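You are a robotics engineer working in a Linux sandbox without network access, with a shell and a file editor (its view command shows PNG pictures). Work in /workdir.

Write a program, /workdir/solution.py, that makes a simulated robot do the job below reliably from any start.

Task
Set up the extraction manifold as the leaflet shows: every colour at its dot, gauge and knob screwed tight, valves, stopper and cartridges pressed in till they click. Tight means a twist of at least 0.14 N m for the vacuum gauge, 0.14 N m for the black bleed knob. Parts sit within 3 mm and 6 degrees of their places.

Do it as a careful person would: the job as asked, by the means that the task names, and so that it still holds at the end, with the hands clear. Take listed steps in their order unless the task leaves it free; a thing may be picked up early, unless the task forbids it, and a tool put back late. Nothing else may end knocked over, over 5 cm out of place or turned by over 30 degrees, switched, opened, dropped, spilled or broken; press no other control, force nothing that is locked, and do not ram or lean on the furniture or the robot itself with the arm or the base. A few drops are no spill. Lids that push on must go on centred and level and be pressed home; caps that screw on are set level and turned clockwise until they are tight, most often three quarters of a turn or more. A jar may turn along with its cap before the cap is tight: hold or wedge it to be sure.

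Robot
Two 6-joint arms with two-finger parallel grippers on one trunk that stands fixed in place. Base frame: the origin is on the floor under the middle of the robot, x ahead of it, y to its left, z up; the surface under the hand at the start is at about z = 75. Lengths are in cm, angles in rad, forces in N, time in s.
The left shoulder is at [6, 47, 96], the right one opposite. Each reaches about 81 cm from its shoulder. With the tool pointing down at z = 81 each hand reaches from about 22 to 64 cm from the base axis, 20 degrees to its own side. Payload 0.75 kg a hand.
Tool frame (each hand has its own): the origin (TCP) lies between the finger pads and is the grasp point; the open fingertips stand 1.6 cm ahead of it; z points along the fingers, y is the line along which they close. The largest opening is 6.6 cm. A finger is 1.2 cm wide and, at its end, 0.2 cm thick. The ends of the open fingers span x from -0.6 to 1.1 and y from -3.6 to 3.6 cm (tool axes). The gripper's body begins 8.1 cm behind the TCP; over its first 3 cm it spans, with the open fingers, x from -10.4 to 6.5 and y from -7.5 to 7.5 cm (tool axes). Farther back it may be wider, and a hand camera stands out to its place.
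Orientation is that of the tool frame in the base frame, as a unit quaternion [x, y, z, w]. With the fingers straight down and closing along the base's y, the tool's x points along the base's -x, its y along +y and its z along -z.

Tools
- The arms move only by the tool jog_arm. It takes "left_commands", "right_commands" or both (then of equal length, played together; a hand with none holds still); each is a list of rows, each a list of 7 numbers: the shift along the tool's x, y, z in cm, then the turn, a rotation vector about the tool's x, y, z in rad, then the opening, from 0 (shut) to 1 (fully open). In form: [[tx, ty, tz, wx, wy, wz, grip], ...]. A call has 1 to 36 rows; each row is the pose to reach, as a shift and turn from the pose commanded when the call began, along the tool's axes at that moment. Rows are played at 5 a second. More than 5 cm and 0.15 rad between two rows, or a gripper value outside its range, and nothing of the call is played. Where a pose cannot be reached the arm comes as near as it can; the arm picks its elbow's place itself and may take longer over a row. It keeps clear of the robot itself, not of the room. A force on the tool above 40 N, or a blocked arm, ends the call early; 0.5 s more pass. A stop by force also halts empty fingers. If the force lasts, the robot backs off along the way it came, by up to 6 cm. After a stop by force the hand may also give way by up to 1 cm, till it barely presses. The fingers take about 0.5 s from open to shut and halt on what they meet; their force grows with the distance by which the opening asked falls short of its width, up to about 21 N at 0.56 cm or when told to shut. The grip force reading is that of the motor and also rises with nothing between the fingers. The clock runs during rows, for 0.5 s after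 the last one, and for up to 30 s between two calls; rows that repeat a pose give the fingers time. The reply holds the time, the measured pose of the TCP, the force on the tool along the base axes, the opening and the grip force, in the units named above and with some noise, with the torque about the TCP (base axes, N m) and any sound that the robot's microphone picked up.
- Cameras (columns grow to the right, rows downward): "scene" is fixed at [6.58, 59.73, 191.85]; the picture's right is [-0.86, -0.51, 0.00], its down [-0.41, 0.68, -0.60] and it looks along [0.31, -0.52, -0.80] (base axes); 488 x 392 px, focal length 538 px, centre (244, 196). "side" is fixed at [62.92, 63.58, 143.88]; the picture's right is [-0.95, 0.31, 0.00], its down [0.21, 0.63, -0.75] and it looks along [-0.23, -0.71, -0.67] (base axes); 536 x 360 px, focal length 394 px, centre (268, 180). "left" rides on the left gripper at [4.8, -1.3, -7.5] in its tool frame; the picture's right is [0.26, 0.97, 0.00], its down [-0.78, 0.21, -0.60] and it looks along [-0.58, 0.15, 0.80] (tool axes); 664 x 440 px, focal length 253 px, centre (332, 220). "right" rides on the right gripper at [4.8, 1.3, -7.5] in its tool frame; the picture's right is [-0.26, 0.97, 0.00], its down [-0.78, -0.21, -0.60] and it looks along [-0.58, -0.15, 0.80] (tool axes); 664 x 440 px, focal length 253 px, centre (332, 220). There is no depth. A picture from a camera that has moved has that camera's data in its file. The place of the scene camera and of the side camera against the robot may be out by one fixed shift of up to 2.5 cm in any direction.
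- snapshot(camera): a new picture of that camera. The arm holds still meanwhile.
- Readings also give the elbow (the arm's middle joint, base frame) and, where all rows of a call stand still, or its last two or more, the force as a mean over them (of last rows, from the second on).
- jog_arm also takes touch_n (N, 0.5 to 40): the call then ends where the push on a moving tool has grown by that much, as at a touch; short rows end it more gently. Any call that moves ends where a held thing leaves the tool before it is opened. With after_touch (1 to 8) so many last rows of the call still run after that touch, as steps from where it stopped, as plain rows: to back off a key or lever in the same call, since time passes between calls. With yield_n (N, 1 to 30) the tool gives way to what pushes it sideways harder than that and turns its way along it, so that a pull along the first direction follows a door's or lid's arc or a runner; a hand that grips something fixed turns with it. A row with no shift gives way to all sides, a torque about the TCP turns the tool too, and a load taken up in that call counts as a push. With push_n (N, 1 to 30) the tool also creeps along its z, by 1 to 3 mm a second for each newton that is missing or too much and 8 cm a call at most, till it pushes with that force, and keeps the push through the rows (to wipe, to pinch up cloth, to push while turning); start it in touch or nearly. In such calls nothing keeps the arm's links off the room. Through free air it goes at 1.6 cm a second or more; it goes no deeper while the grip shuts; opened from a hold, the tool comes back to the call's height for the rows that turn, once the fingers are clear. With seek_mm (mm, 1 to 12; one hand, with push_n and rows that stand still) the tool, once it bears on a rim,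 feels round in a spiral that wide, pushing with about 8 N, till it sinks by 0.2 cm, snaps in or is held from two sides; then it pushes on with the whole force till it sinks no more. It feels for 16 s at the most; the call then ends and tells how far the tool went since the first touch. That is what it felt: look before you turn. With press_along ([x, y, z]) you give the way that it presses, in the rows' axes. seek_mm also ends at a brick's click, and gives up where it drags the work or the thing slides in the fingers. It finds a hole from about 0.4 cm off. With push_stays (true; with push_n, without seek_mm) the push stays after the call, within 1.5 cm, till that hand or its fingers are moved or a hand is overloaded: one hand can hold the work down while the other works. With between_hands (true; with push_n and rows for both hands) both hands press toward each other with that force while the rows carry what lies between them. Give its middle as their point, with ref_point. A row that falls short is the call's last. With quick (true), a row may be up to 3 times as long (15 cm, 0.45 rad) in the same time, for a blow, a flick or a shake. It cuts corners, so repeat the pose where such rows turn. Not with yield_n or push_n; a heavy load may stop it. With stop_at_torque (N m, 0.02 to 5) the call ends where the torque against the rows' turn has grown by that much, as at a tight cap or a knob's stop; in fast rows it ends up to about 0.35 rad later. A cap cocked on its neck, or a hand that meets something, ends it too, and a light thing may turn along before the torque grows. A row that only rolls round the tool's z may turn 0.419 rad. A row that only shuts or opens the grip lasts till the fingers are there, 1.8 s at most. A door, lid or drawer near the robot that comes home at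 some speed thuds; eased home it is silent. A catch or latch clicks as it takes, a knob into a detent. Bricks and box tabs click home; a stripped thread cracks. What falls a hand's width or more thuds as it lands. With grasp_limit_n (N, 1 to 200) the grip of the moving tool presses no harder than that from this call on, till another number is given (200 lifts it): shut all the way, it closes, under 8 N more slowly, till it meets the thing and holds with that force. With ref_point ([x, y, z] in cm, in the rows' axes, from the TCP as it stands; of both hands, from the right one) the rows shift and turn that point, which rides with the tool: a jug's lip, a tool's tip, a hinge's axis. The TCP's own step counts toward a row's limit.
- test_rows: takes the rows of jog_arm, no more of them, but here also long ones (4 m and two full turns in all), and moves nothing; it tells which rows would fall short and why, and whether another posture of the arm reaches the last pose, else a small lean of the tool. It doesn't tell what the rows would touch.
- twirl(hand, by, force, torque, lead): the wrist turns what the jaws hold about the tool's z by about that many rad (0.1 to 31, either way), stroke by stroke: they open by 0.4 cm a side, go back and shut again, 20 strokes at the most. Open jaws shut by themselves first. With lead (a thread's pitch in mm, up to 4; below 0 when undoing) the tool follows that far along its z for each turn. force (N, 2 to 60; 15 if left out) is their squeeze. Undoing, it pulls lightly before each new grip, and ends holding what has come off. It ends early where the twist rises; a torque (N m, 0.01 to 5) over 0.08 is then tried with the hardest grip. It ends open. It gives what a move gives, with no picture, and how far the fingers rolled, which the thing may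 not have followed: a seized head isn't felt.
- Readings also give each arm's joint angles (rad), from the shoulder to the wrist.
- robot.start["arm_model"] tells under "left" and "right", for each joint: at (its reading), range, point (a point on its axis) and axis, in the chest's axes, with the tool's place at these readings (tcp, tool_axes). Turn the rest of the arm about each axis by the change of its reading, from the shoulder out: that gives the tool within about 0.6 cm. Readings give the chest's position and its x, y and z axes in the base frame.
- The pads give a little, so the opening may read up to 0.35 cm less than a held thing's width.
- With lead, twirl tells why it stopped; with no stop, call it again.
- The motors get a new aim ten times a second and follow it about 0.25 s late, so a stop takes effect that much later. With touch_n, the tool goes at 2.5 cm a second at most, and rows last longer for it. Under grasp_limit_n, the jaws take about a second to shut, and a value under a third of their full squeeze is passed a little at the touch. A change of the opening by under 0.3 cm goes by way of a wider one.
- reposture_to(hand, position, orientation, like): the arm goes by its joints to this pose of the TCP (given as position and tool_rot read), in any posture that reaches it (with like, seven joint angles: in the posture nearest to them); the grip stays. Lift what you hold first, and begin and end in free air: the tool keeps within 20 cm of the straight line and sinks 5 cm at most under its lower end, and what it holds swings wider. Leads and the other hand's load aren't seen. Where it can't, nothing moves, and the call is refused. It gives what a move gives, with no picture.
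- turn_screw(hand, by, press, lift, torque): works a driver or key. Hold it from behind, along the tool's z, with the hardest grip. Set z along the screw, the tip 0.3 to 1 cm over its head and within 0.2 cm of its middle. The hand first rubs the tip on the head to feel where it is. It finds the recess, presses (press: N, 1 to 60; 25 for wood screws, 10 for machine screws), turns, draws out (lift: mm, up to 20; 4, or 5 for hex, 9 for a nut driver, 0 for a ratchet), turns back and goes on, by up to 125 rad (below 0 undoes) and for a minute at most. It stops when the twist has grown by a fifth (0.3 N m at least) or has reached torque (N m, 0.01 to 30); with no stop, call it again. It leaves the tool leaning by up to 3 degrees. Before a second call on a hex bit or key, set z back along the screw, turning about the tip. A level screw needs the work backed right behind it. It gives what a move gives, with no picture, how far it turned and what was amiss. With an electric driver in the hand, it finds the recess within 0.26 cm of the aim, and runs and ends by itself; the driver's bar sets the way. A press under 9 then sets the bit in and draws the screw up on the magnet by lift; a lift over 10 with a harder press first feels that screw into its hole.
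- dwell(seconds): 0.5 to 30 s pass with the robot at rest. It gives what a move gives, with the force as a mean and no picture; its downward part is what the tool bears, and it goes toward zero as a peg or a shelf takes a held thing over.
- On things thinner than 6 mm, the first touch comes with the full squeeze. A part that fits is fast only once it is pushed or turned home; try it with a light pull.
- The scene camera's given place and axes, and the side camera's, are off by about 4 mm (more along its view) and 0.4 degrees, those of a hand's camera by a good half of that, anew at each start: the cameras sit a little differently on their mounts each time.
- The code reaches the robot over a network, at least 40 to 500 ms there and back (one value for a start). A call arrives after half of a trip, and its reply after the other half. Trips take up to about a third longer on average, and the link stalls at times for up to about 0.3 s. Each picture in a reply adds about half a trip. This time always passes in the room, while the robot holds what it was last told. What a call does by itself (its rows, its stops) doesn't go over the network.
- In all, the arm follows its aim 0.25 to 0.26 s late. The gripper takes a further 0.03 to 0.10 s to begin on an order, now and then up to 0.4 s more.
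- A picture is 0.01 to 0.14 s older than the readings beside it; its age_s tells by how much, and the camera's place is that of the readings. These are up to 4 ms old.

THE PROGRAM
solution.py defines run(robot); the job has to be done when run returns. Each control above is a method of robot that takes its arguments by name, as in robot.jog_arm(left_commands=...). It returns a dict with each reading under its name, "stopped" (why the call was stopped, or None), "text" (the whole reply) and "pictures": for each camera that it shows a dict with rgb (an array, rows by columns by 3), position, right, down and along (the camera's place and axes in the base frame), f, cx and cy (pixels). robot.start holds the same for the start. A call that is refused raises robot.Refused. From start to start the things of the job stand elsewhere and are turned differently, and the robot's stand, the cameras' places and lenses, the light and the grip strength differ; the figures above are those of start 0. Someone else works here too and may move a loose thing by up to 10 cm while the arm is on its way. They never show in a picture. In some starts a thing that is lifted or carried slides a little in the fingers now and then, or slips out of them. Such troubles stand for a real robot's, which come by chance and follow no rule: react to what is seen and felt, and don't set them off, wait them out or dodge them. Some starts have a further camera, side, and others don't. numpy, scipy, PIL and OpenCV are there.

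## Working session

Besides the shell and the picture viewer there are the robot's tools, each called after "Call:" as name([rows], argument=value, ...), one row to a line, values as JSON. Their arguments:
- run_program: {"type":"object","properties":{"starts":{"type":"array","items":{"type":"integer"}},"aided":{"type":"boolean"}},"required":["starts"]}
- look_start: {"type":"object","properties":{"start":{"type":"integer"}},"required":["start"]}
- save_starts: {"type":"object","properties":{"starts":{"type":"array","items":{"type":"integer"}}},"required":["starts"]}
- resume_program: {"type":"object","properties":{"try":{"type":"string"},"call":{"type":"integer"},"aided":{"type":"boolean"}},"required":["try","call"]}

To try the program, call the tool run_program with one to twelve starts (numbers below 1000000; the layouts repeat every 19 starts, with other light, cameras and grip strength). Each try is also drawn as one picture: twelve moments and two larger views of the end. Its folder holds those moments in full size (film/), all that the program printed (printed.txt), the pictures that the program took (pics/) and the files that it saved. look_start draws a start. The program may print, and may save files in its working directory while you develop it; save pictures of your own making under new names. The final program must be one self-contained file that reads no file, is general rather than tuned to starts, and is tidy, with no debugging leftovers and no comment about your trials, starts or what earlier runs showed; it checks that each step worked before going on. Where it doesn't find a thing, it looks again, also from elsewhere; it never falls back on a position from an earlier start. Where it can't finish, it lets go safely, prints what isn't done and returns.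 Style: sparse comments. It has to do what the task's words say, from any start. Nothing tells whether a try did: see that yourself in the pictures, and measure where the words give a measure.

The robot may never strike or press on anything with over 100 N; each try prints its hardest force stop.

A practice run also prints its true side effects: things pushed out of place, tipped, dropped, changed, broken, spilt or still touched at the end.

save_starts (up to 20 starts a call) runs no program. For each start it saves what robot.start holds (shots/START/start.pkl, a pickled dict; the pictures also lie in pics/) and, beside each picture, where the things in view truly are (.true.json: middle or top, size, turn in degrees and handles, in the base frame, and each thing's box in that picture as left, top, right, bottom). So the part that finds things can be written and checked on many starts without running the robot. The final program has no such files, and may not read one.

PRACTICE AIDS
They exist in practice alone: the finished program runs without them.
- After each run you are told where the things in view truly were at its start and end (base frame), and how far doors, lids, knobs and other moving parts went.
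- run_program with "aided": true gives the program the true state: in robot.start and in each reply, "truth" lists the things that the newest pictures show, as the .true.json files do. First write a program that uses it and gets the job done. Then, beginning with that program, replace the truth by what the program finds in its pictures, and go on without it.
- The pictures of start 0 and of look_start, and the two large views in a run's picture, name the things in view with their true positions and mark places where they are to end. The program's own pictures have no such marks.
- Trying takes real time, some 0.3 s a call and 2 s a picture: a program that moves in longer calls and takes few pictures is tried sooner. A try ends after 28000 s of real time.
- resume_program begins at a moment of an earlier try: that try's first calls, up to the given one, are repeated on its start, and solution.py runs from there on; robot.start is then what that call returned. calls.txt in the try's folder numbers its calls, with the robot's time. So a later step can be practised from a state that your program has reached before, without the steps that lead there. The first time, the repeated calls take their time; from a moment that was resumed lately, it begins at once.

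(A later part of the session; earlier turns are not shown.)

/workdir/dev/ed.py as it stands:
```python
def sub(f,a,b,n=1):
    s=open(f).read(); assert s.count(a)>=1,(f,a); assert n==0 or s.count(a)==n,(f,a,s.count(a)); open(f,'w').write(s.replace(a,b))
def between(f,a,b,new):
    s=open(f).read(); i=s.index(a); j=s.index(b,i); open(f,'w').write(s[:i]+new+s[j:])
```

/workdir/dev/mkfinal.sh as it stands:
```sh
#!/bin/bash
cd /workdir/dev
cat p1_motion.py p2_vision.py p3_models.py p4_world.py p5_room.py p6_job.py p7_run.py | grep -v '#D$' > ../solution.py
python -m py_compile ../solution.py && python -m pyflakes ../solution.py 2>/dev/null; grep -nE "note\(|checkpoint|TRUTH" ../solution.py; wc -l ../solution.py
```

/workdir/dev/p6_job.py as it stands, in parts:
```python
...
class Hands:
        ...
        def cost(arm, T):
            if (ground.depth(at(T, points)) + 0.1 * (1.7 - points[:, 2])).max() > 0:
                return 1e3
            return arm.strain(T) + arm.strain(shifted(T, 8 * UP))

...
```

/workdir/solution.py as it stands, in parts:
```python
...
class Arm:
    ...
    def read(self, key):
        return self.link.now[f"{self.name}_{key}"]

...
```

```bash
cd /workdir/dev; cat unused.py; sed -n 1672p ../solution.py; sed -n 420,840p ../solution.py
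```

```text
import ast,collections,re
src=open('/workdir/solution.py').read(); t=ast.parse(src)
loads=collections.Counter()
for n in ast.walk(t):
    if isinstance(n,ast.Name) and isinstance(n.ctx,ast.Load): loads[n.id]+=1
    if isinstance(n,ast.Attribute) and isinstance(n.ctx,ast.Load): loads['.'+n.attr]+=1
for n in ast.walk(t):
    if isinstance(n,(ast.FunctionDef,ast.ClassDef)) and not loads[n.name] and not loads['.'+n.name] and not n.name.startswith('__'): print('def',n.name,n.lineno)
    if isinstance(n,ast.Attribute) and isinstance(n.ctx,ast.Store) and not loads['.'+n.attr]: print('attr',n.attr,n.lineno)
    if isinstance(n,ast.FunctionDef):
        used={m.id for m in ast.walk(n) if isinstance(m,ast.Name) and isinstance(m.ctx,ast.Load)}
        for a in n.args.args:
            if a.arg not in used and a.arg!='self': print('arg',n.name,a.arg)
        for m in ast.walk(n):
            if isinstance(m,ast.Name) and isinstance(m.ctx,ast.Store) and m.id not in used and m.id!='_': print('local',n.name,m.id,m.lineno)
for n in t.body:
    if isinstance(n,ast.Assign):
        for m in ast.walk(n):
            if isinstance(m,ast.Name) and isinstance(m.ctx,ast.Store) and not loads[m.id] and not loads['.'+m.id]: print('global',m.id)
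    if isinstance(n,(ast.Import,ast.ImportFrom)):
        for a in n.names:
            if not loads[a.asname or a.name]: print('import',a.name)
print([i+1 for i,l in enumerate(src.split('\n')) if len(l)>130])
            return min(((cost(arm, T) + 0.02 * np.linalg.norm(T[:3, 3] - head), T) for T in poses), key=cheapest, default=(1e3, None))

    def hit(self, eye, rays):
        """Distance along each ray to the solid (inf for a miss) and how far the face there looks up."""
        e, d = at(inv(self.T), eye), rays @ self.T[:3, :3]
        d = np.where(np.abs(d) < 1e-9, 1e-9, d)
        near = -e / d - self.half / np.abs(d)
        far = -e / d + self.half / np.abs(d)
        if self.round:
            a, b = (d[:, :2] ** 2).sum(1), d[:, :2] @ e[:2]
            square = b * b - a * (e[:2] @ e[:2] - self.half[0] ** 2)
            root = np.sqrt(np.maximum(square, 0))
            near[:, 0] = near[:, 1] = np.where(square > 0, (-b - root) / a, np.inf)
            far[:, 0] = far[:, 1] = (-b + root) / a
        t, face = near.max(1), near.argmax(1)
        return np.where((t < far.min(1)) & (t > 0), t, np.inf), np.abs(self.T[2, face])


def box(x, y, z, colour, weight=1., opaque=True):
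    x, y, z = (np.array((-v, v) if np.isscalar(v) else v, float) for v in (x, y, z))
    return Solid(False, frame([x.mean(), y.mean(), z.mean()]), np.abs(np.diff([x, y, z])[:, 0]) / 2,
                 colour, weight, opaque)


def drum(x, y, z, radius, colour, weight=1., opaque=True):
    return Solid(True, frame([x, y, np.mean(z)]), [radius, radius, (z[1] - z[0]) / 2], colour, weight, opaque)


def spot(x, y, z, radius, colour, weight=1.):
    return drum(x, y, (z - 0.01, z + 0.01), radius, colour, weight)


def rod(a, b, radius, colour, weight=1.):
    a, b = np.array(a, float), np.array(b, float)
    z = unit(b - a)
    return Solid(True, frame((a + b) / 2, np.c_[np.cross(UP, z), UP, z]),
                 [radius, radius, np.linalg.norm(b - a) / 2], colour, weight)


def placed(solids, T, weight=1.):
    out = [s.moved(T) for s in solids]
    for s in out:
        s.weight *= weight
    return out


def trace(solids, eye, rays):
    """Distance, index and expected colour of what each ray meets."""
    depth, which = np.full(len(rays), np.inf), np.full(len(rays), -1)
    colour = np.tile(np.array(BENCH, float), (len(rays), 1))
    clear = []
    for k, s in enumerate(solids):
        to = s.T[:3, 3] - eye
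        maybe = np.flatnonzero(to @ to - (rays @ to) ** 2 < s.half @ s.half)
        if not len(maybe):
            continue
        t, up = s.hit(eye, rays[maybe])
        if not s.opaque:
            clear.append((s, maybe, t))
            continue
        front = t < depth[maybe]
        i = maybe[front]
        depth[i], which[i], colour[i] = t[front], k, np.outer(0.78 + 0.22 * up[front], s.colour)
    for s, maybe, t in clear:
        colour[maybe[t < depth[maybe]]] *= s.colour
    return depth, which, colour


# ---------------------------------------------------------------- pictures

def ramp(value, nought, one):
    return np.clip((value - nought) / (one - nought), 0, 1)


class Shot:
    """A picture with its colours scaled to the bench, its camera, and the pixels that fingers leave free."""

    def __init__(self, picture):
        rgb = np.asarray(picture["rgb"], np.float32)
        self.f, self.centre = picture["f"], np.array([picture["cx"], picture["cy"]]) - 0.5
        u, _, vt = np.linalg.svd(np.c_[picture["right"], picture["down"], picture["along"]])
        self.T = frame(picture["position"], u @ vt)
        coarse = cv2.resize(rgb, None, fx=0.125, fy=0.125, interpolation=cv2.INTER_AREA).reshape(-1, 3)
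        light = coarse.mean(1)
        pale = (light >= np.percentile(light, 55)) & (np.ptp(coarse, axis=1) < 0.35 * light)
        white = np.median(coarse[pale] if pale.sum() > 20 else coarse, axis=0)
        self.rgb = cv2.GaussianBlur(rgb / white * np.array(BENCH, np.float32), (0, 0), 0.7)
        self.free = np.ones(rgb.shape[:2], np.uint8)
        self.maps = {}

    def hide_fingers(self, camera_in_tool, opening):
        for side in (1, -1):
            for piece in FINGER:
                uv = self.pixels(camera_in_tool, (piece + [0, opening / 2, 0]) * [1, side, 1])
                cv2.fillConvexPoly(self.free, cv2.convexHull(np.clip(uv, -3000, 3000).astype(np.int32)), 0)
        self.free = cv2.erode(self.free, np.ones((9, 9), np.uint8))

    def likeness(self, kind):
        """From -1 to 1, how much each pixel looks like a kind of surface."""
        if kind not in self.maps:
            rgb = cv2.GaussianBlur(self.rgb, (0, 0), 2.5) if kind == "glass" else self.rgb
            light, tint = rgb.mean(2), (rgb[..., 1] - rgb[..., 0]) / (rgb[..., 1] + rgb[..., 0] + 0.02)
            if kind == "colour":
                like = np.max([self.likeness(c) for c in COLOURS], 0) / 2 + 0.5
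            elif kind == "black":
                like = ramp(rgb.max(2), 0.45, 0.33)
            elif kind == "pale":
                like = ramp(rgb.min(2), 0.3, 0.42)
            elif kind == "glass":
                like = ramp(tint, 0.015, 0.035) * ramp(light, 0.25, 0.35)
            else:
                hue, want = rgb / (light[..., None] + 0.03), np.divide(PAINT[kind], np.mean(PAINT[kind]) + 0.03)
                hue, want = hue - hue.mean(2, keepdims=True), want - want.mean()
                along = hue @ unit(want)
                purity, strength = along / (np.linalg.norm(hue, axis=2) + 1e-6), along / np.linalg.norm(want)
                like = ramp(purity, 0.85, 0.94) * ramp(strength, 0.2, 0.45)
            self.maps[kind] = (2 * like - 1).astype(np.float32)
        return self.maps[kind]

    def coolness(self):
        """A grey copy that is light where a surface is bluer than the bench, as steel is that mirrors the ceiling."""
        out, rgb = copy.copy(self), cv2.GaussianBlur(self.rgb, (0, 0), 0.7) / np.array(BENCH, np.float32)
        cool = (rgb[..., 2] - rgb[..., 1]) / (rgb.mean(2) + 0.05)
        out.rgb = np.dstack([BENCH[0] + np.clip(3 * cool, 0, 0.25) + np.clip(0.6 * cool, -0.45, 0)] * 3)
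        return out

    def pixels(self, C, points):
        p = at(inv(C), points)
        return p[..., :2] / np.maximum(p[..., 2:], 0.5) * self.f + self.centre

    def rays(self, C, uv):
        uv = np.atleast_2d(uv)
        return unit(np.c_[(uv - self.centre) / self.f, np.ones(len(uv))]) @ C[:3, :3].T

    def sees(self, uv, margin=3):
        h, w = self.free.shape
        u, v = np.round(uv).astype(int).T
        inside = (u >= margin) & (v >= margin) & (u < w - margin) & (v < h - margin)
        return inside & (self.free[np.clip(v, 0, h - 1), np.clip(u, 0, w - 1)] > 0)

    def sample(self, uv, image=None):
        uv = np.asarray(uv, np.float32)
        flat_uv = uv.reshape(-1, 2)
        n = len(flat_uv)
        grid = np.resize(flat_uv, (-(-max(n, 1) // 512), 512, 2))
        image = self.rgb if image is None else image
        out = cv2.remap(image, grid, None, cv2.INTER_LINEAR, borderMode=cv2.BORDER_REPLICATE)
        return out.reshape(-1, *image.shape[2:])[:n].reshape(*uv.shape[:-1], *image.shape[2:])


class Outline:
    """The edges of solids that a camera at C should see, with the colour step expected across each."""

    def __init__(self, shot, C, solids, least=0.12):
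        eye, parts = C[:3, 3], []
        for k, s in enumerate(solids):
            if s.weight > 0:
                p, t = s.edges(eye, shot.f)
                parts.append(np.c_[p, t, np.full(len(p), k)])
        rows = np.vstack(parts)
        rows = rows[((rows[:, :3] - eye) @ C[:3, 2] > 2) & shot.sees(shot.pixels(C, rows[:, :3]))]
        points, owner = rows[:, :3], rows[:, 6].astype(int)
        uv = shot.pixels(C, points)
        along = shot.pixels(C, points + 0.01 * rows[:, 3:6]) - uv
        normal = unit(along[:, ::-1] * [1, -1] + 1e-12)
        reach = np.linalg.norm(points - eye, axis=1)
        offsets = np.array([-1.8, -0.35, 0.35, 1.8])
        depth, which, colour = trace(solids, eye, shot.rays(C, (uv + offsets[:, None, None] * normal).reshape(-1, 2)))
        depth, which, colour = depth.reshape(4, -1), which.reshape(4, -1), colour.reshape(4, -1, 3)
        step = colour[2] - colour[1]
        size = np.linalg.norm(step, axis=1)
        clean = np.linalg.norm(colour[0] - colour[1], axis=1) + np.linalg.norm(colour[3] - colour[2], axis=1)
        clear = np.array([not s.opaque for s in solids])[owner]
        keep = (size > least) & (clean < 0.5 * size) & (depth[1:3].min(0) > reach - 0.12 - 0.004 * reach) & \
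            ((which[1:3] == owner).any(0) | clear)
        self.points, self.normal, self.owner = points[keep], normal[keep], owner[keep]
        self.step, self.size = unit(step[keep]), size[keep]
        self.weight = np.array([s.weight for s in solids])[self.owner] * np.minimum(1, self.size / 0.4)

    def measure(self, shot, uv, window):
        """Offset along each normal to the matching edge in the picture, and how clear that edge is."""
        s = np.arange(-window - 1, window + 1.01, 0.5)
        line = uv[:, None] + s[:, None] * self.normal[:, None]
        side = self.normal[:, None, ::-1] * [1, -1]
        profile = (shot.sample(line) + shot.sample(line + side) + shot.sample(line - side)) / 3
        rise = profile[:, 2:] - profile[:, :-2]
        s = s[1:-1]
        slope = (rise * self.step[:, None]).sum(2)
        match = slope * np.clip(slope / (np.linalg.norm(rise, axis=2) + 1e-6), 0, 1) ** 2 / self.size[:, None]
        peak = (slope[:, 1:-1] >= slope[:, :-2]) & (slope[:, 1:-1] > slope[:, 2:])
        merit = np.minimum(match[:, 1:-1], 0.22) * peak * np.exp(-0.5 * (s[1:-1] / (0.8 * window)) ** 2)
        k, i = merit.argmax(1) + 1, np.arange(len(uv))
        a, b, c = slope[i, k - 1], slope[i, k], slope[i, k + 1]
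        offset = s[k] + 0.25 * np.clip((a - c) / np.minimum(a - 2 * b + c, -1e-6), -1, 1)
        found = uv + offset[:, None] * self.normal
        clarity = np.clip((match[i, k] - 0.03) / 0.1, 0, 1) * (merit.max(1) > 0) * shot.sees(found)
        return offset, clarity

    def best_mix(self, shot, uv, modes, widest):
        """How much of each mode, a motion in the picture by one sigma, makes the outline fit best."""
        pick = np.argsort(-self.weight * (0.5 + np.arange(len(uv)) * 0.618 % 1))[:180]
        size = np.sqrt((modes ** 2).sum(1).mean(0)) + 1e-6
        span = np.minimum(2.5 * size, widest)
        stride = 1.2
        while np.prod(2 * np.round(span / stride) + 1) > 9000:
            stride *= 1.15
        steps = [np.arange(-n, n + 1) * stride / s for n, s in zip(np.round(span / stride), size)]
        mixes = np.stack(np.meshgrid(*steps), -1).reshape(-1, len(size))
        mixes = mixes[((mixes * size / np.maximum(span, stride)) ** 2).sum(1) < 1.3]
        soft = cv2.GaussianBlur(shot.rgb, (0, 0), 0.55 * stride)
        spots = uv[pick] + np.einsum("nik,mk->mni", modes[pick], mixes)
        across = (0.5 * stride + 0.6) * self.normal[pick]
        rise = shot.sample(spots + across, soft) - shot.sample(spots - across, soft)
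        slope = (rise * self.step[pick]).sum(2)
        match = slope * (slope / (np.linalg.norm(rise, axis=2) + 1e-6)) ** 2 / self.size[pick]
        score = np.clip(match, -0.1, 0.3) @ self.weight[pick]
        return mixes[np.argmax(score * (1 - 0.024 * (mixes ** 2).sum(1)))]


class Fit:
    """Moves a body, within a covariance about the pivot, until its edges lie on those of the picture."""

    def __init__(self, shot, C, body, T, covariance, pivot, others=(), widest=30):
        prior, x = np.linalg.inv(covariance + 1e-10 * np.eye(6)), np.zeros(6)
        others = placed(others, np.eye(4), 0.)
        self.T, self.share, self.count, self.expected = T, 0., 0., 0.

        def outline():
            line = Outline(shot, C, placed(body, nudged(T, x, pivot)) + others)
            local = at(inv(nudged(T, x, pivot)), line.points)
            uv = [shot.pixels(C, at(nudged(T, x + dx, pivot), local)) for dx in np.r_[np.eye(6) * 1e-4, np.zeros((1, 6))]]
            return line, uv[6], np.stack([(p - uv[6]) * 1e4 for p in uv[:6]], -1)

        line, uv, J = outline()
        if len(uv) < 12:
            return
        root = np.linalg.cholesky(covariance + 1e-10 * np.eye(6))
        root = root @ np.linalg.svd((J @ root).reshape(-1, 6), full_matrices=False)[2][:4].T
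        x = root @ line.best_mix(shot, uv, J @ root, widest)
        for window in (4, 3, 2, 1.5):
            line, uv, J = outline()
            if len(uv) < 12:
                return
            offset, clarity = line.measure(shot, uv, window)
            J = (J * line.normal[:, :, None]).sum(1)
            left = offset
            for scale in (window, window / 2, max(window / 4, 0.5), max(window / 5, 0.45)):
                w = line.weight * clarity / (1 + (left / scale) ** 2) ** 2 / 0.9 ** 2
                self.information = J.T @ (J * w[:, None])
                dx = np.linalg.solve(self.information + prior, J.T @ (w * offset) - prior @ x)
                left = offset - J @ dx
            x = x + dx
        self.outline, self.good = line, (np.abs(left) < 0.9) * clarity
        self.T, self.pull = nudged(T, x, pivot), (self.information + prior) @ x
        self.count, self.expected = float(self.good @ line.weight), float(line.weight.sum())
        self.share = self.count / self.expected


class JointFit:
    """The same for several pictures at once, each given with its camera's pose."""

    def __init__(self, views, body, T, middle, spread, others):
        covariance = np.diag(np.square(spread))
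        for scale in (1, 0.25, 0.03):
            pivot = at(T, middle)
            fits = [Fit(shot, C, body, T, scale * covariance, pivot, others) for shot, C in views]
            good = [fit for fit in fits if fit.share > 0.35]
            if not good:
                break
            information = sum(fit.information for fit in good) + np.linalg.inv(covariance)
            T = nudged(T, np.linalg.solve(information, sum(fit.pull for fit in good)), pivot)
        self.T, self.count = T, sum(fit.count for fit in fits) * (len(good) > 1)
        self.share = self.count / (sum(fit.expected for fit in fits) + 1e-6)


# ---------------------------------------------------------------- the things of the job

BENCH, WHITE, STEEL, SLATE = (0.72, 0.72, 0.70), (0.76, 0.75, 0.76), (0.58, 0.58, 0.6), (0.21, 0.23, 0.27)
GLASS, FUNNEL = (0.78, 0.86, 0.84), (0.4, 0.4, 0.4)
PAINT = {"red": (0.62, 0.15, 0.14), "yellow": (0.72, 0.58, 0.16), "green": (0.17, 0.45, 0.22),
         "blue": (0.15, 0.28, 0.6), "purple": (0.4, 0.19, 0.53), "black": (0.14, 0.14, 0.14), "brass": (0.62, 0.45, 0.15)}
COLOURS = ["red", "yellow", "green", "blue", "purple"]
DOTS = dict(zip(COLOURS + ["black"], (np.arange(6) - 2.5) * 3.2))
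PORTS = {"knob": -15.7, "gauge": 16.5}
# How far under the top of its stud a part takes the thread, and how far it is when home.
THREADS = {"knob": (0.18, 0.72), "gauge": (0.56, 0.9)}
# Length, width at the fingers, and how far over its lower end the pads take a part.
SIZES = {"tube": (8.8, 1.6, 7.2), "valve": (3.17, 1.62, 2.), "stopper": (2.31, 1.4, 1.9), "cartridge": (6.68, 1.58, 4.45),
         "gauge": (3.28, 4.2, 2.1), "knob": (2.39, 2.8, 1.6)}
STUD_TOP, FLOOR, RIM, RACK_TOP, TUBE_SEAT, PLUG, SOCKET_TOP, TIP, NUT = 8.04, 1.05, 10.95, 5.4, 0.38, 0.7, 3.47, 0.72, 0.7
# How a thing lies: level on the bench, not known since it left the fingers, in some other way, or in its place.
FLAT, LOST, ASKEW, SEATED = range(4)

FINGER = [
    np.array([[x, y, 1.8] for x in (-0.2, 0.78) for y in (0.03, 0.2)]
             + [[x, y, -6] for x in (-3.1, 2.4) for y in (0.95, 3.1)]),
    np.array([[1.8 + 1.05 * np.cos(a), y, -5.05 + 1.05 * np.sin(a)] for a in np.arange(12) / 1.91 for y in (0.85, 2.75)]
             + [[x, y, z] for x, z in ((-3.1, -6), (-3.1, -7.5), (1.4, -7.5)) for y in (0.95, 3.)])]


class Part:
    """A round part with its origin at its lower end. It rests on a thing, in a hand, or as a stray on the bench."""

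    def __init__(self, kind, colour=None):
        self.kind, self.colour = kind, colour
        self.name = f"{colour} {kind}" if colour else kind
        self.home, self.place, self.slot, self.clicked, self.stray = None, np.eye(4), None, False, False
        paint, plastic = np.array(PAINT[colour or "black"]), (0.66, 0.66, 0.66)
        self.body = {
            "tube": [drum(0, 0, (6.15, 8.), 0.8, paint * 0.85).telling(), drum(0, 0, (0.8, 8.8), 0.79, GLASS, 0.4, False)],
            "valve": [drum(0, 0, (1.24, 2.41), 0.81, paint).telling(), drum(0, 0, (2.41, 3.17), 0.58, plastic),
                      spot(0, 0, 3.17, 0.42, FUNNEL, 0.5)],
            "stopper": [drum(0, 0, (0.74, 2.22), 0.7, paint), drum(0, 0, (2.22, 2.31), 0.53, paint)],
            "cartridge": [drum(0, 0, (1.2, 3.92), 0.79, plastic), drum(0, 0, (3.92, 5.9), 0.79, paint).telling(),
                          drum(0, 0, (5.9, 6.6), 0.79, plastic), drum(0, 0, (6.6, 6.68), 1.05, (0.7, 0.7, 0.7)),
                          spot(0, 0, 6.68, 0.62, (0.35, 0.35, 0.35))],
            "gauge": [drum(0, 0, (0, 1.47), NUT, PAINT["brass"], 0.),
                      drum(0, 0, (1.47, 3.06), 2.11, (0.42, 0.42, 0.42), 0.5),
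                      spot(0, 0, 3.28, 1.93, (0.75, 0.75, 0.77), 0.5),
                      spot(0, 0, 3.32, 0.175, (0.2, 0.2, 0.2), 2).telling()],
            "knob": [drum(0, 0, (0, 1.21), NUT, PAINT["brass"], 0.), drum(0, 0, (1.21, 2.39), 1.4, paint)],
        }[kind]
        self.length, self.width, self.grasp = SIZES[kind]
        self.blocks = self.body + [drum(0, 0, (0, self.length), min(self.width / 2, 0.8), WHITE)]

    def rest(self, home, place):
        if self.home is not None:
            self.home.parts.remove(self)
        self.home, self.place, self.stray = home, place, False
        if home is not None:
            home.parts.append(self)
            self.slot = self.slot or (home, place[:3, 3].copy())

    @property
    def head(self):
        """The middle of the gauge's or the knob's wide end."""
        return np.array([0, 0, self.body[0].half[2] + self.length / 2])

    @property
    def resting_tilts(self):
        """On its nut, on the edges of nut and head, on the head's rim, and on its face."""
        return np.array([0, np.arctan2(2 * self.body[0].half[2], self.width / 2 - NUT), np.pi / 2, np.pi])

    def head_height(self, tilt):
        ends = (0, NUT), (2 * self.body[0].half[2], self.width / 2), (self.length, self.width / 2)
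        return max((self.head[2] - z) * np.cos(tilt) + radius * np.sin(tilt) for z, radius in ends)


class Thing:
    """Something on the bench or the chamber: its solids, the surfaces by which it is searched for, its outer size."""

    def __init__(self, name, body, probes, size, loose=False, slots=(), band=0., seat=0., mouth=0.):
        self.name, self.body, self.probes, self.size, self.loose = name, body, probes, size, loose
        self.slots, self.band, self.seat, self.mouth, self.grasp = slots, band, seat, mouth, 2.
        self.lie, self.level, self.tilt, self.parts, self.blocks = FLAT, 0., np.eye(4), [], body
        self.known, self.astray, self.doubtful = False, False, False

    @property
    def solids(self):
        return self.body + [s for part in self.parts for s in placed(part.body, part.place)]


def make_chamber():
    brass, z = PAINT["brass"], 6.13
    body = [box(11.27, 4.89, (0.45, RIM), GLASS, 0.6, False),
            rod([PORTS["knob"], 0.86, z], [PORTS["knob"], 3., z], 0.38, brass, 0.3).telling()]
    body += [drum(a * 9.8, b * 3.6, (0, 0.32), 0.68, (0.33, 0.33, 0.33)) for a in (1, -1) for b in (1, -1)]
    body += [rod([x, -4.9, 1.85], [x, -4.88, 1.85], 0.46, np.array(PAINT[c]) * 0.6 + 0.18).telling()
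             for c, x in DOTS.items()]
    probes = [(PORTS["knob"], 2., z, "brass", 1)]
    for x in PORTS.values():
        s = np.sign(x)
        body += [box((x - 0.86, x + 0.86), 0.86, (z - 0.97, z + 0.97), brass), drum(x, 0, (z + 0.97, STUD_TOP), 0.39, brass),
                 rod([s * 11.77, 0, z], [x - s * 0.86, 0, z], 0.49, brass),
                 rod([s * 11.27, 0, z], [s * 11.77, 0, z], 0.8, brass, 0)]
        probes += [(x, 0, z, "brass", 3), (s * 13.2, 0, z, "brass", 2)]
    probes += [(x, y, z, "glass", 0.7) for x in (-9, -3, 3, 9) for y in (-3, 3)]
    chamber = Thing("chamber", body, probes, (11.3, 4.9, RIM), True)
    chamber.blocks = body[1:] + [box((s * 10.67, s * 11.27), 4.89, (0, RIM), WHITE) for s in (1, -1)] + \
        [box(11.27, (s * 4.29, s * 4.89), (0, RIM), WHITE) for s in (1, -1)]
    return chamber


def make_rack():
    body = [box(10.5, 4.1, (0, 0.2), WHITE, 0.3)]
    body += [box(9.9, 1.95, z, WHITE, 0.3) for z in ((1.7, 2.1), (4.8, RACK_TOP))]
    body += [box((s * 9.9, s * 10.3), 1.95, (0.2, 8.6), WHITE, 0.3) for s in (1, -1)]
    for c, x in DOTS.items():
        body += [spot(x, -1.45, RACK_TOP, 0.45, PAINT[c]).telling(),
                 spot(x, 0, RACK_TOP, 0.88, (0.45, 0.44, 0.44)).telling()]
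    return Thing("rack", body, [(DOTS[c], -1.45, RACK_TOP, c, 1) for c in COLOURS], (10.5, 4.1, 8.6), True,
                 seat=TUBE_SEAT, mouth=RACK_TOP)


def make_lid():
    body = [box(11.55, 5.2, (PLUG, 1.47), WHITE, 0.5), box(9.93, 1.4, (1.47, 2.67), WHITE, 0.3)]
    for c, x in DOTS.items():
        body += [spot(x, -3.17, 1.47, 0.68, PAINT[c]).telling(), drum(x, 0, (2.67, SOCKET_TOP), 0.6, STEEL, 0.5),
                 spot(x, 0, SOCKET_TOP, 0.42, FUNNEL, 0.5)]
    lid = Thing("lid", body, [(x, -3.17, 1.47, c, 1) for c, x in DOTS.items()], (11.6, 5.2, 3.5), True)
    lid.blocks = body + [box(10.6, 4.2, (0, PLUG), WHITE)]
    return lid


def make_holder(name, count, half, top, band, seat, height):
    slots = (np.arange(count) - (count - 1) / 2) * 3.8
    body = [box(half, 1.6, (0.3, top), SLATE), box(half + 1.2, 1.6, (0, 0.3), SLATE)]
    probes = [(x, 0, band, "colour", 1.5) for x in slots] + [(x, 0, 0.3, "black", 1) for x in np.linspace(-half, half, 7)]
    probes += [(s * (half + 3), 0, 0.3, "pale", 1) for s in (1, -1)]
    return Thing(name, body, probes, (half + 1.2, 1.6, height), False, slots, band, seat, top)


def make_stand():
    probes = [(x, y, 0.5, "black", 0.6) for x in (-5, -3.5, -2, -0.8) for y in (-1.1, 1.1)]
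    probes += [(3.5 + x, y, 3.8, "pale", 1) for x, y in ((0.9, 0), (-0.9, 0), (0, 0.9), (0, -0.9))]
    probes += [(x, y, 0.5, "pale", 0.5) for x in (-5.5, -0.5, 5) for y in (-3.3, 3.3)]
    probes += [(-7.5, 0, 0.5, "pale", 2), (7.5, 0, 0.5, "pale", 2)]
    probes += [(x, y, 0.5, "black", 0.6) for x in (1, 5.3) for y in (-1.3, 1.3)]
    body = [box(6., 2., (0, 0.5), SLATE), spot(0, 0, 0.55, 0.36, STEEL).telling()]
    return Thing("stand", body, probes, (6., 2., 1.5), False, (), 0., 0.5, 1.5)
```

```bash
cd /workdir/dev; sed -n 840,1262p ../solution.py
```

```text
# ---------------------------------------------------------------- where things are

MODEL_NOISE = np.diag(np.repeat([0.03, 0.003], 3) ** 2)
HOLD_SPREADS = [0.14, 0.1, 0.1, 0.012, 0.03, 0.015], [0.45, 0.15, 0.45, 0.03, 0.15, 0.03]


def merit(fit):
    return fit.count * fit.share


def best_fit(fits):
    return max(fits, key=merit)


class World:
    """One Kalman filter over the arms' errors, the bench's height and the places of the things."""

    def __init__(self, link, arms):
        self.link, self.arms = link, arms
        self.chamber, self.rack, self.lid, self.stand = make_chamber(), make_rack(), make_lid(), make_stand()
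        self.tubes = make_holder("tube holder", 5, 9.28, 3.3, 7.45, 0.4, 9.2)
        self.valves = make_holder("valve holder", 6, 11.2, 1.55, 2.7, 0.8, 4.)
        self.cartridges = make_holder("cartridge holder", 5, 9.28, 3.1, 5.3, 0.4, 7.1)
        self.things = [self.lid, self.rack, self.valves, self.cartridges, self.tubes, self.stand, self.chamber]
        self.parts = {}
        spread = np.r_[1., ERROR_SPREAD, ERROR_SPREAD, np.ones(3 * len(self.things))]
        self.x, self.P = np.r_[75., np.zeros(len(spread) - 1)], np.diag(spread ** 2)
        n = len(ERROR_SPREAD)
        self.index = {arm: 1 + k * n + np.arange(n) for k, arm in enumerate(arms)}
        self.index.update({thing: 1 + 2 * n + 3 * k + np.arange(3) for k, thing in enumerate(self.things)})
        self.last_joints = {arm: arm.joints for arm in arms}

    @property
    def bench(self):
        return self.x[0]

    def pose(self, thing, x=None):
        x = self.x if x is None else x
        a, b, yaw = x[self.index[thing]]
        return frame([a, b, x[0] + thing.level], rot_z(yaw)) @ thing.tilt

    def where(self, part):
        return part.place if part.home is None else self.pose(part.home) @ part.place

    def joined(self, thing):
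        """The things that move with this one, uppermost first."""
        stack = [t for t in (self.lid, self.rack) if t.lie == SEATED] + [self.chamber]
        return stack if thing in stack else [thing]

    def put(self, thing, T, shift=1., turn=0.1):
        i = self.index[thing]
        self.x[i] = [*T[:2, 3], heading(T[:2, 0])]
        self.P[i, :] = self.P[:, i] = 0
        self.P[i, i] = np.square([shift, shift, turn])
        thing.known = True

    def loosen(self, thing, shift, turn):
        i = self.index[thing]
        self.P[i, i] += np.square([shift, shift, turn])

    def scenery(self, *without, blocks=False):
        """All known solids in the base frame, those in the hands too."""
        items = [(arm.load, arm.pose @ arm.hold) for arm in self.arms if arm.load is not None]
        items += [(part, part.place) for part in self.parts.values() if part.stray]
        for thing in self.things:
            if thing.known and thing not in without:
                items += [(thing, self.pose(thing))] + [(part, self.where(part)) for part in thing.parts]
        return [s for item, T in items if item not in without for s in placed(item.blocks if blocks else item.body, T)]

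    def snap(self, arm):
        shot = Shot(self.link.picture(arm.name))
        shot.hide_fingers(inv(arm.pose) @ arm.camera(shot.T), arm.read("opening"))
        kept = np.exp(-0.02 - np.linalg.norm((arm.joints - self.last_joints[arm]) * [1, 1, 1, 1, 1, 0.3]) / 0.4)
        self.last_joints[arm], i = arm.joints, self.index[arm][6:12]
        self.x[i] *= kept
        self.P[i, :] *= kept
        self.P[:, i] *= kept
        self.P[i, i] += (1 - kept ** 2) * ERROR_SPREAD[6:12] ** 2
        arm.errors = self.x[self.index[arm]]
        return shot

    def slopes(self, arm, shot, thing, pivot):
        """How the thing would seem to move before the camera with each value of the state."""
        C, T = arm.camera(shot.T), self.pose(thing)
        H = np.zeros((6, len(self.x)))
        for i in [0, *self.index[arm], *self.index[thing]]:
            x = self.x.copy()
            x[i] += 1e-4
            H[:, i] = nudge(T, C @ inv(arm.camera(shot.T, x[self.index[arm]])) @ self.pose(thing, x), pivot) * 1e4
        return H

    def match(self, arm, shot, thing, widest=30):
        T = self.pose(thing)
        pivot = at(T, [0, 0, thing.size[2] / 2])
        H = self.slopes(arm, shot, thing, pivot)
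        fit = Fit(shot, arm.camera(shot.T), thing.solids, T, 2 * (H @ self.P @ H.T + MODEL_NOISE), pivot,
                  self.scenery(thing), widest)
        fit.H = H
        return fit

    def absorb(self, fit):
        soften = np.linalg.inv(np.eye(6) + fit.information @ (MODEL_NOISE + fit.H @ self.P @ fit.H.T))
        gain = self.P @ fit.H.T @ soften
        self.x = self.x + gain @ fit.pull
        self.P = self.P - gain @ fit.information @ fit.H @ self.P
        self.P = (self.P + self.P.T) / 2
        for arm in self.arms:
            arm.errors = self.x[self.index[arm]]

    def sight(self, arm, shot, thing):
        """Updates a thing from a picture, searching the whole picture where it is not in its place."""
        if thing.known:
            if thing.loose:
                self.loosen(thing, 0.1, 0.01)
            fit = self.match(arm, shot, thing)
            thing.astray = fit.share < 0.33 and fit.expected > 55
            thing.doubtful |= fit.share < 0.55 and fit.expected > 55
            if fit.share > 0.55 and fit.count > 25 or fit.share > 0.8 and fit.count > 15:
                self.absorb(fit)
                return True
            if not thing.loose:
                return False
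        return self.search(arm, shot, thing)

    def search(self, arm, shot, thing):
        before, found = (self.x.copy(), self.P.copy(), thing.known), None
        for T in guesses(shot, arm.camera(shot.T), thing.probes, self.bench + thing.level, thing is self.chamber):
            if any(o.known and not o.loose and o is not thing and (np.abs(at(inv(self.pose(o)), T[:3, 3])[:2]) <
                                                                   np.add(o.size[:2], 1)).all() for o in self.things):
                continue
            self.put(thing, T, 0.6, 0.04)
            if not thing.loose and not self.stock(arm, shot, thing):
                continue
            fit = self.match(arm, shot, thing, 12)
            if fit.share < 0.5 or fit.count < 40:
                continue
            marks = fit.good[np.array([s.mark for s in thing.solids])[fit.outline.owner]]
            whole = fit.share > 0.68 and (fit.count > 65 or thing is self.stand) and marks.sum() > max(8, 0.45 * len(marks))
            told = marks.sum() > max(26, (1.28 - fit.share) * len(marks))
            if (whole or told) and (found is None or merit(fit) > found[0]):
                found = merit(fit), fit, T, [(p, p.place) for p in thing.parts]
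        self.x, self.P, thing.known = before
        if not thing.loose:
            self.unstock(thing)
        if found is None:
            return False
        _, fit, T, parts = found
        self.put(thing, T, 3., 0.3)
        thing.astray = False
        for part, place in parts:
            part.rest(thing, place)
            self.parts[part.name] = part
        self.absorb(fit)
        for other in self.joined(thing):
            if np.abs(at(inv(self.pose(other)) @ self.pose(thing), [8, 0, 0])[:2] - [8, 0]).max() > 1:
                self.put(other, self.pose(thing), 0.3, 0.03)
        return True

    def in_hand(self, arm, shot):
        """Updates how the load sits in the fingers, allowing for more slip where it does not fit."""
        T, C, others = arm.pose, arm.camera(shot.T), self.scenery(arm.load)
        axes = np.kron(np.eye(2), T[:3, :3])
        fits = [Fit(shot, C, arm.load.body, T @ arm.hold, axes @ np.diag(np.square(spread)) @ axes.T, at(T, [0.27, 0, 0.9]),
                    others, 45) for spread in HOLD_SPREADS]
        fit = fits[int(merit(fits[1]) > 1.4 * merit(fits[0]))]
        found = fit.share > 0.45 and fit.count > 7
        if found:
            arm.hold = inv(T) @ fit.T
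        return found

    def locate(self, arm, shot, part, span=0., side=0.3, height=0.06, tilt=0.02):
        """Updates where a part stands, trying places up to `span` away. False where it is not seen."""
        T, C, others = self.where(part), arm.camera(shot.T), self.scenery(part)
        steps = np.linspace(-span, span, 2 * int(span) + 1)
        spread = np.diag(np.square([side, side, height, tilt, tilt, 0.001]))
        starts = [shifted(T, [x, y, 0]) for x in steps for y in steps]
        fit = best_fit(Fit(shot, C, part.body, S, spread, S[:3, 3], others) for S in starts)
        found = fit.share > 0.5 and fit.count > 7
        if found:
            part.place = part.place @ inv(T) @ fit.T
        return found

    def seek_fallen(self, views, thing):
        """The pose of the rack or the lid near its last place, at any height and slope, or None."""
        others, middle, fits = self.scenery(thing), np.mean([probe[:3] for probe in thing.probes], 0), []
        for (shot, C), height, pitch in itertools.product(views, np.linspace(0, RIM, 4), np.linspace(-0.5, 0.5, 5)):
            if height - 10 * abs(pitch) < -2 or height + 10 * abs(pitch) > RIM + 3:
                continue
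            S = frame(height * UP, rot_y(pitch))
            for G in guesses(shot, C, [(*at(S, probe[:3]), *probe[3:]) for probe in thing.probes], self.bench)[:3]:
                for roll in (-0.5, 0, 0.5) * int(np.linalg.norm((G - self.pose(thing))[:2, 3]) < 16):
                    T = G @ S @ frame(middle, spin([roll, 0, 0])) @ frame(-middle)
                    ray, spread = unit(at(T, middle) - C[:3, 3]), np.diag(np.square([0.3, 0.3, 0.3, 0.1, 0.1, 0.04]))
                    spread[:3, :3] += np.outer(ray, ray)
                    spread[3:, 3:] += 0.02 * np.outer(T[:3, 0], T[:3, 0])
                    fits.append(Fit(shot, C, thing.body, T, spread, at(T, middle), others))
        fits = [JointFit(views, thing.body, fit.T, middle, np.repeat([0.6, 0.06], 3), others)
                for fit in sorted(fits, key=merit)[-14:]]
        fits = [fit for fit in fits if fit.share > 0.6 and fit.count > 100]
        return best_fit(fits).T if fits else None

    def seek_stray(self, views, part, place, span):
        """The best fit of the knob or the gauge within `span` of a place, however it lies."""
        others, body, fits = self.scenery(part), placed(part.body, np.eye(4)), []
        body[0].weight = 1.
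        if part.kind == "gauge":
            views = [(shot.coolness(), C) for shot, C in views]
            body = [drum(0, 0, (0, 1.47), NUT, [0.35] * 3), drum(0, 0, (1.47, 3.25), 2.08, [0.92] * 3)]
        steps, spread = np.arange(-span, span + 1, 7), np.diag(np.square([2, 2, 0.05, 0.01, 0.01, 0.01]))
        for x, y, tilt in itertools.product(steps, steps, part.resting_tilts):
            p = np.array([place[0] + x, place[1] + y, self.bench + part.head_height(tilt)])
            for turn in np.arange(8 if np.sin(tilt) > 0.1 else 1) * np.pi / 4:
                T = frame(p, rot_z(turn) @ rot_y(tilt)) @ frame(-part.head)
                fits += [Fit(shot, C, body, T, spread, p, others, 45) for shot, C in views]
        fits = [JointFit(views, body, fit.T, part.head, [0.4, 0.4, 0.3, 0.2, 0.2, 0.2], others)
                for fit in sorted(fits, key=merit)[-30:]]
        heights = [at(fit.T, part.head)[2] - part.head_height(np.arccos(np.clip(fit.T[2, 2], -1, 1))) for fit in fits]
        return best_fit([fit for fit, height in zip(fits, heights) if height > self.bench - 0.6] or fits)

    def unstock(self, thing):
        for part in list(thing.parts):
            part.rest(None, part.place)

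    def stock(self, arm, shot, thing):
        """Reads which part stands in each place of a holder. False unless the set is complete."""
        self.unstock(thing)
        if thing is self.stand:
            Part("gauge").rest(thing, frame([3.5, 0, thing.seat]))
            return True
        T, C = self.match(arm, shot, thing, 10).T, arm.camera(shot.T)
        names = list(DOTS)[:len(thing.slots)]
        votes = np.zeros((len(names), len(names)))
        for k, x in enumerate(thing.slots):
            middle = at(T, [x, 0, thing.band])
            front = heading(C[:2, 3] - middle[:2])
            ring = [middle + 0.7 * flat(front + a) + z * UP for a in (-0.7, 0, 0.7) for z in (-0.3, 0, 0.3)]
            uv = shot.pixels(C, np.array(ring))
            if shot.sees(uv).mean() < 0.6:
                return False
            votes[k] = [shot.sample(uv, shot.likeness(c)).mean() * (0.3 if c == "black" else 1) for c in names]
        slots, picks = linear_sum_assignment(-votes)
        for k, c in zip(slots, picks):
            kind = thing.name.split()[0]
            part = Part("stopper") if names[c] == "black" else Part(kind, names[c])
            part.rest(thing, frame([thing.slots[k], 0, thing.seat]))
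        return votes[slots, picks].min() > -0.25


def guesses(shot, C, probes, level, two_ways=False, cell=0.4):
    """Likely level poses of a thing: where most of its probes fall on surfaces of their kind."""
    xs, ys = np.arange(4, 92, cell), np.arange(-72, 60, cell)
    grid = np.stack(np.meshgrid(xs, ys, indexing="ij"), -1).reshape(-1, 2)
    maps = {}
    for _, _, z, kind, _ in probes:
        if (z, kind) not in maps:
            points = np.c_[grid, np.full(len(grid), level + z)]
            uv, to = shot.pixels(C, points), points - C[:3, 3]
            seen = shot.sees(uv) & (to @ C[:3, 2] > 3) & (np.linalg.norm(to, axis=1) < -2.2 * to[:, 2])
            image = (shot.sample(uv, shot.likeness(kind)) * seen - ~seen * 0.2).astype(np.float32).reshape(len(xs), len(ys))
            maps[z, kind] = cv2.GaussianBlur(cv2.dilate(image, np.ones((3, 3))), (0, 0), 0.8)
    edge = int(18 / cell)
    nx, ny = len(xs) - 2 * edge, len(ys) - 2 * edge
    turns = np.radians(np.arange(0, 360, 3))
    score = np.zeros((len(turns), nx, ny), np.float32)
    for k, turn in enumerate(turns):
        for x, y, z, kind, weight in probes:
            i, j = np.round(rot_z(turn)[:2, :2] @ [x, y] / cell).astype(int) + edge
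            score[k] += weight * maps[z, kind][i:i + nx, j:j + ny]
    out, least = [], 0.2 * sum(p[4] for p in probes)
    while len(out) < 6 and score.max() > least:
        least = max(least, 0.6 * score.max())
        k, i, j = np.unravel_index(score.argmax(), score.shape)
        out.append(frame([xs[i + edge], ys[j + edge], level], rot_z(turns[k])))
        score[np.arange(k - 5, k + 6) % len(turns), max(i - 5, 0):i + 6, max(j - 5, 0):j + 6] = -np.inf
    if two_ways and out:
        out.append(out[0] @ frame([0.8, 0, 0], rot_z(np.pi)))
    return out


# ---------------------------------------------------------------- room to move

PLATFORM, BACK, WRIST_REACH = 17.5, 72.5, 58.4


def shell(solids):
    """Points spread through the solids' boxes."""
    grids = [np.meshgrid(*[np.linspace(-h, h, int(h / 1.1) + 2) for h in s.half]) for s in solids]
    return np.vstack([at(s.T, np.stack(g, -1).reshape(-1, 3)) for s, g in zip(solids, grids)])


def hand_points(opening):
    """Points on the outside of the fingers and the underside of the gripper, in the tool frame."""
    points = [[x, y, -8.1] for x in np.linspace(-10.4, 6.5, 7) for y in np.linspace(-7.5, 7.5, 6)]
    for t in (0, 0.15, 0.3, 0.5, 0.75, 1):
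        points += [[x, side * (opening / 2 + y), 1.7 - 7.7 * t] for side in (1, -1) for y in (0.9 * t, 0.2 + 2.9 * t)
                   for x in np.linspace(-0.2 - 2.9 * t, 0.8 + 1.6 * t, 3)]
    return np.array(points)


class Ground:
    """A map of how high things stand, each grown sideways by a margin."""
    CELL, CORNER = 0.2, np.array([0., -70.])

    def __init__(self, world, margin, *without):
        self.top = np.full((450, 700), world.bench, np.float32)
        self.top[:int(PLATFORM / self.CELL)] += 8.5
        self.top[int(BACK / self.CELL):] += 6
        ring = np.array([flat(a)[:2] for a in np.arange(12) * np.pi / 6])
        blocks = []
        for s in world.scenery(*without, *(arm.load for arm in world.arms), blocks=True):
            outline = ring if s.round else np.array([[1, 1], [1, -1], [-1, -1], [-1, 1]])
            blocks.append(at(s.T, np.array([[*p, z] for p in outline for z in (1, -1)]) * s.half))
        for points in sorted(blocks, key=lambda p: p[:, 2].max()):
            cells = ((points[:, None, :2] + margin * ring).reshape(-1, 2) - self.CORNER) / self.CELL
            hull = cv2.convexHull(np.round(cells[:, ::-1] * 16).astype(np.int32))
            cv2.fillConvexPoly(self.top, hull, float(points[:, 2].max()), shift=4)

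    def depth(self, points):
        """How far each point lies under the top of what stands there."""
        cells = np.round((points[..., :2] - self.CORNER) / self.CELL).astype(int)
        return self.top[np.clip(cells[..., 0], 0, 449), np.clip(cells[..., 1], 0, 699)] - points[..., 2]


def carried(states, points, level):
    """Points of a level thing at each of the states (x, y, yaw)."""
    c, s = np.cos(states[..., 2:]), np.sin(states[..., 2:])
    x, y, z = np.asarray(points, float).T
    return np.stack([states[..., :1] + c * x - s * y, states[..., 1:2] + s * x + c * y, level + z + 0 * c], -1)


class Grip:
    """A way to take hold of a thing. `motion` is free, slide, or the point about which it then swings."""

    def __init__(self, arm, point, facing, lean, width, opening, motion="free"):
        self.arm, self.facing, self.lean, self.motion = arm, facing, lean, motion
        self.T, self.width, self.opening = pinch(np.array(point, float), facing, lean), width, opening
        self.points = at(self.T, hand_points(opening))

    def strain(self, states, level):
        """By how many cm the arm falls short at each state, and how awkward it is there."""
        wrist = carried(states, [at(self.T, [0, 0, -HAND])], level)[..., 0, :] - self.arm.shoulder
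        roll = np.abs(wrap(states[..., 2] + self.facing - np.arctan2(wrist[..., 1], wrist[..., 0])))
        far = np.linalg.norm(wrist, axis=-1)
        most_roll = 1.1 if self.lean else 2.7
        short = np.maximum(far - WRIST_REACH, 0) + np.maximum(24 - far, 0) + 10 * np.maximum(roll - most_roll, 0)
        return short, roll + 6 * self.lean + np.maximum(far - WRIST_REACH + 2, 0)

    def ways(self, state, wish, rng, n=48):
        """Ways along which the thing might be dragged, as states."""
        t = np.linspace(0, 1, 13)[:, None]
        if self.motion not in ("free", "slide"):
            square = wrap(2 * (wish[2] - state[2])) / 2
            turn = np.r_[square, square - np.sign(square) * np.pi, rng.uniform(-1.3, 1.3, 10)][:, None, None] * t
            pivot = carried(state, [self.motion], 0)[0]
            around = np.concatenate([np.broadcast_to(pivot[:2], (*turn.shape[:2], 2)), state[2] + turn], -1)
            return np.concatenate([carried(around, [np.negative(self.motion)], 0)[..., 0, :2], state[2] + turn], -1)
        step = np.c_[rng.normal(0, 1, (n, 2)) * rng.uniform(2, 14, (n, 1)), rng.normal(0, 0.3, n) * (rng.random(n) < 0.6)]
        step[:6] = np.outer(rng.uniform(-14, 14, 6), flat(state[2]))
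        step[6:24, :2] = (wish[:2] - state[:2]) * rng.uniform(0.1, 1, (18, 1)) + 0.3 * step[6:24, :2]
        step[6, :2] = wish[:2] - state[:2]
        return state + step[:, None] * [1, 1, self.motion == "free"] * t


def plan_drag(world, thing, grips, wish, shortfall, seed):
    """The first grip of a cheap series of drags that brings the shortfall to nought, and its way."""
    hard, soft = Ground(world, 0.15, thing), Ground(world, 1.6, thing)
    body = shell(thing.blocks)
    body = body[np.argsort(body[:, 2], kind="stable")] + [0, 0, 0.2]
    body = body[np.unique(np.round(body[:, :2] / 1.2), axis=0, return_index=True)[1]]
    rng, level = np.random.default_rng(seed), world.bench + thing.level

    def rubbing(states, points):
        points = carried(states, points, level)
        return 10 * np.sqrt((hard.depth(points) > 0).sum(-1)) + np.sqrt((soft.depth(points) > 0).sum(-1))

    def effort(grip, states):
        short, awkward = grip.strain(states, level)
        return np.where(short > 0, 1e3, awkward + rubbing(states, grip.points))

    beam, best = [(0., 0., world.x[world.index[thing]], [])], None
    for _ in range(5):
        grown = []
        for _, cost, state, legs in beam:
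            last = legs[-1][0] if legs else None
            usable = [g for g in grips if g.strain(state, level)[0] == 0]
            usable.sort(key=lambda g: effort(g, state) - 100 * (g is last))
            for grip in usable[:3 if legs and len(usable) > 30 else 12]:
                ways = grip.ways(state, wish, rng)
                step, rub = np.abs(ways[:, -1] - state), rubbing(ways, body)
                length = np.hypot(step[:, 0], step[:, 1]) + 10 * step[:, 2]
                costs = cost + (2 if grip is last else 12) + effort(grip, ways).max(1) * (0.5 if grip is last else 1) + \
                    length * (0.15 + 0.1 * rub.mean(1)) + np.maximum(rub.max(1) - rub[:, 0], 0) + rub[:, -1]
                if grip.motion == "slide":
                    arm_of_pull = np.sin(np.arctan2(*(ways[:, -1] - state)[:, 1::-1].T) - state[2] - heading(grip.T[:2, 3]))
                    costs += np.minimum(length, 5) * np.maximum(np.abs(arm_of_pull) * np.hypot(*grip.T[:2, 3]) - 1.8, 0)
                short = shortfall(ways[:, -1])
                ranks = costs + 2.5 * short + 10 * (short > 0)
                for k in np.argsort(ranks)[:4]:
                    node = (ranks[k], costs[k], ways[k, -1], legs + [(grip, ways[k])])
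                    if short[k] > 0:
                        grown.append(node)
                    elif best is None or node[0] < best[0]:
                        best = node
        spots = {}
        for node in sorted(grown, key=lambda node: node[0]):
            if node[1] < (best[0] - 5 if best else 500):
                spots.setdefault(tuple(np.round(node[2] / [4, 4, 0.4])), node)
        beam = list(spots.values())[:24]
    if best is None or best[0] > 500:
        raise Trouble(f"there is no way to drag the {thing.name}")
    grip, way = best[3][0][0], []
    for other, states in best[3]:
        if other is not grip:
            break
        way += list(states[1:])
    return grip, way


# ---------------------------------------------------------------- the job

SCREW_PLACE, FILL_PLACE = np.array([26.5, 12., np.pi / 2]), np.array([26.5, -2.5, np.pi / 2])
VIEWS = {"left": [(52, 17, 0.4), (55, 20, -1.4), (62, 4, -0.5), (40, -8, -1.)],
```

```bash
cd /workdir/dev; python - <<'E'
from ed import sub
sub('p6_job.py', """            return min(((cost(arm, T) + 0.02 * np.linalg.norm(T[:3, 3] - head), T) for T in poses), key=cheapest, default=(1e3, None))
""", """            costs = [(cost(arm, T) + 0.02 * np.linalg.norm(T[:3, 3] - head), T) for T in poses]
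            return min(costs, key=cheapest, default=(1e3, None))
""")
sub('p4_world.py', "if fit.share > 0.55 and fit.count > 25 or fit.share > 0.8 and fit.count > 15:", "if fit.share > 0.55 and fit.count > (15 if fit.share > 0.8 else 25):")
E
./mkfinal.sh; python unused.py; python -c "import ast;ast.parse(open('/workdir/solution.py').read())"; cp ../solution.py final_c.py; grep -n "#" ../solution.py | head -40
```

```text
2191 ../solution.py
def run 2184
[]
17:# What sets a hand off from its readings: joint offsets, passing joint errors, sag, shoulder place, camera mount.
29:# ---------------------------------------------------------------- geometry
115:# ---------------------------------------------------------------- arms
365:# ---------------------------------------------------------------- solid models
487:# ---------------------------------------------------------------- pictures
694:# ---------------------------------------------------------------- the things of the job
703:# How far under the top of its stud a part takes the thread, and how far it is when home.
705:# Length, width at the fingers, and how far over its lower end the pads take a part.
709:# How a thing lies: level on the bench, not known since it left the fingers, in some other way, or in its place.
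841:# ---------------------------------------------------------------- where things are
1120:# ---------------------------------------------------------------- room to move
1259:# ---------------------------------------------------------------- the job
1265:# How the lid lies when one side of its plug rides on the chamber's rim.
2008:        # Any deeper, and the backs of the fingers wedge between the walls.
2106:        # A part that has gone in is never drawn out again, since the lid would come up with it.
```

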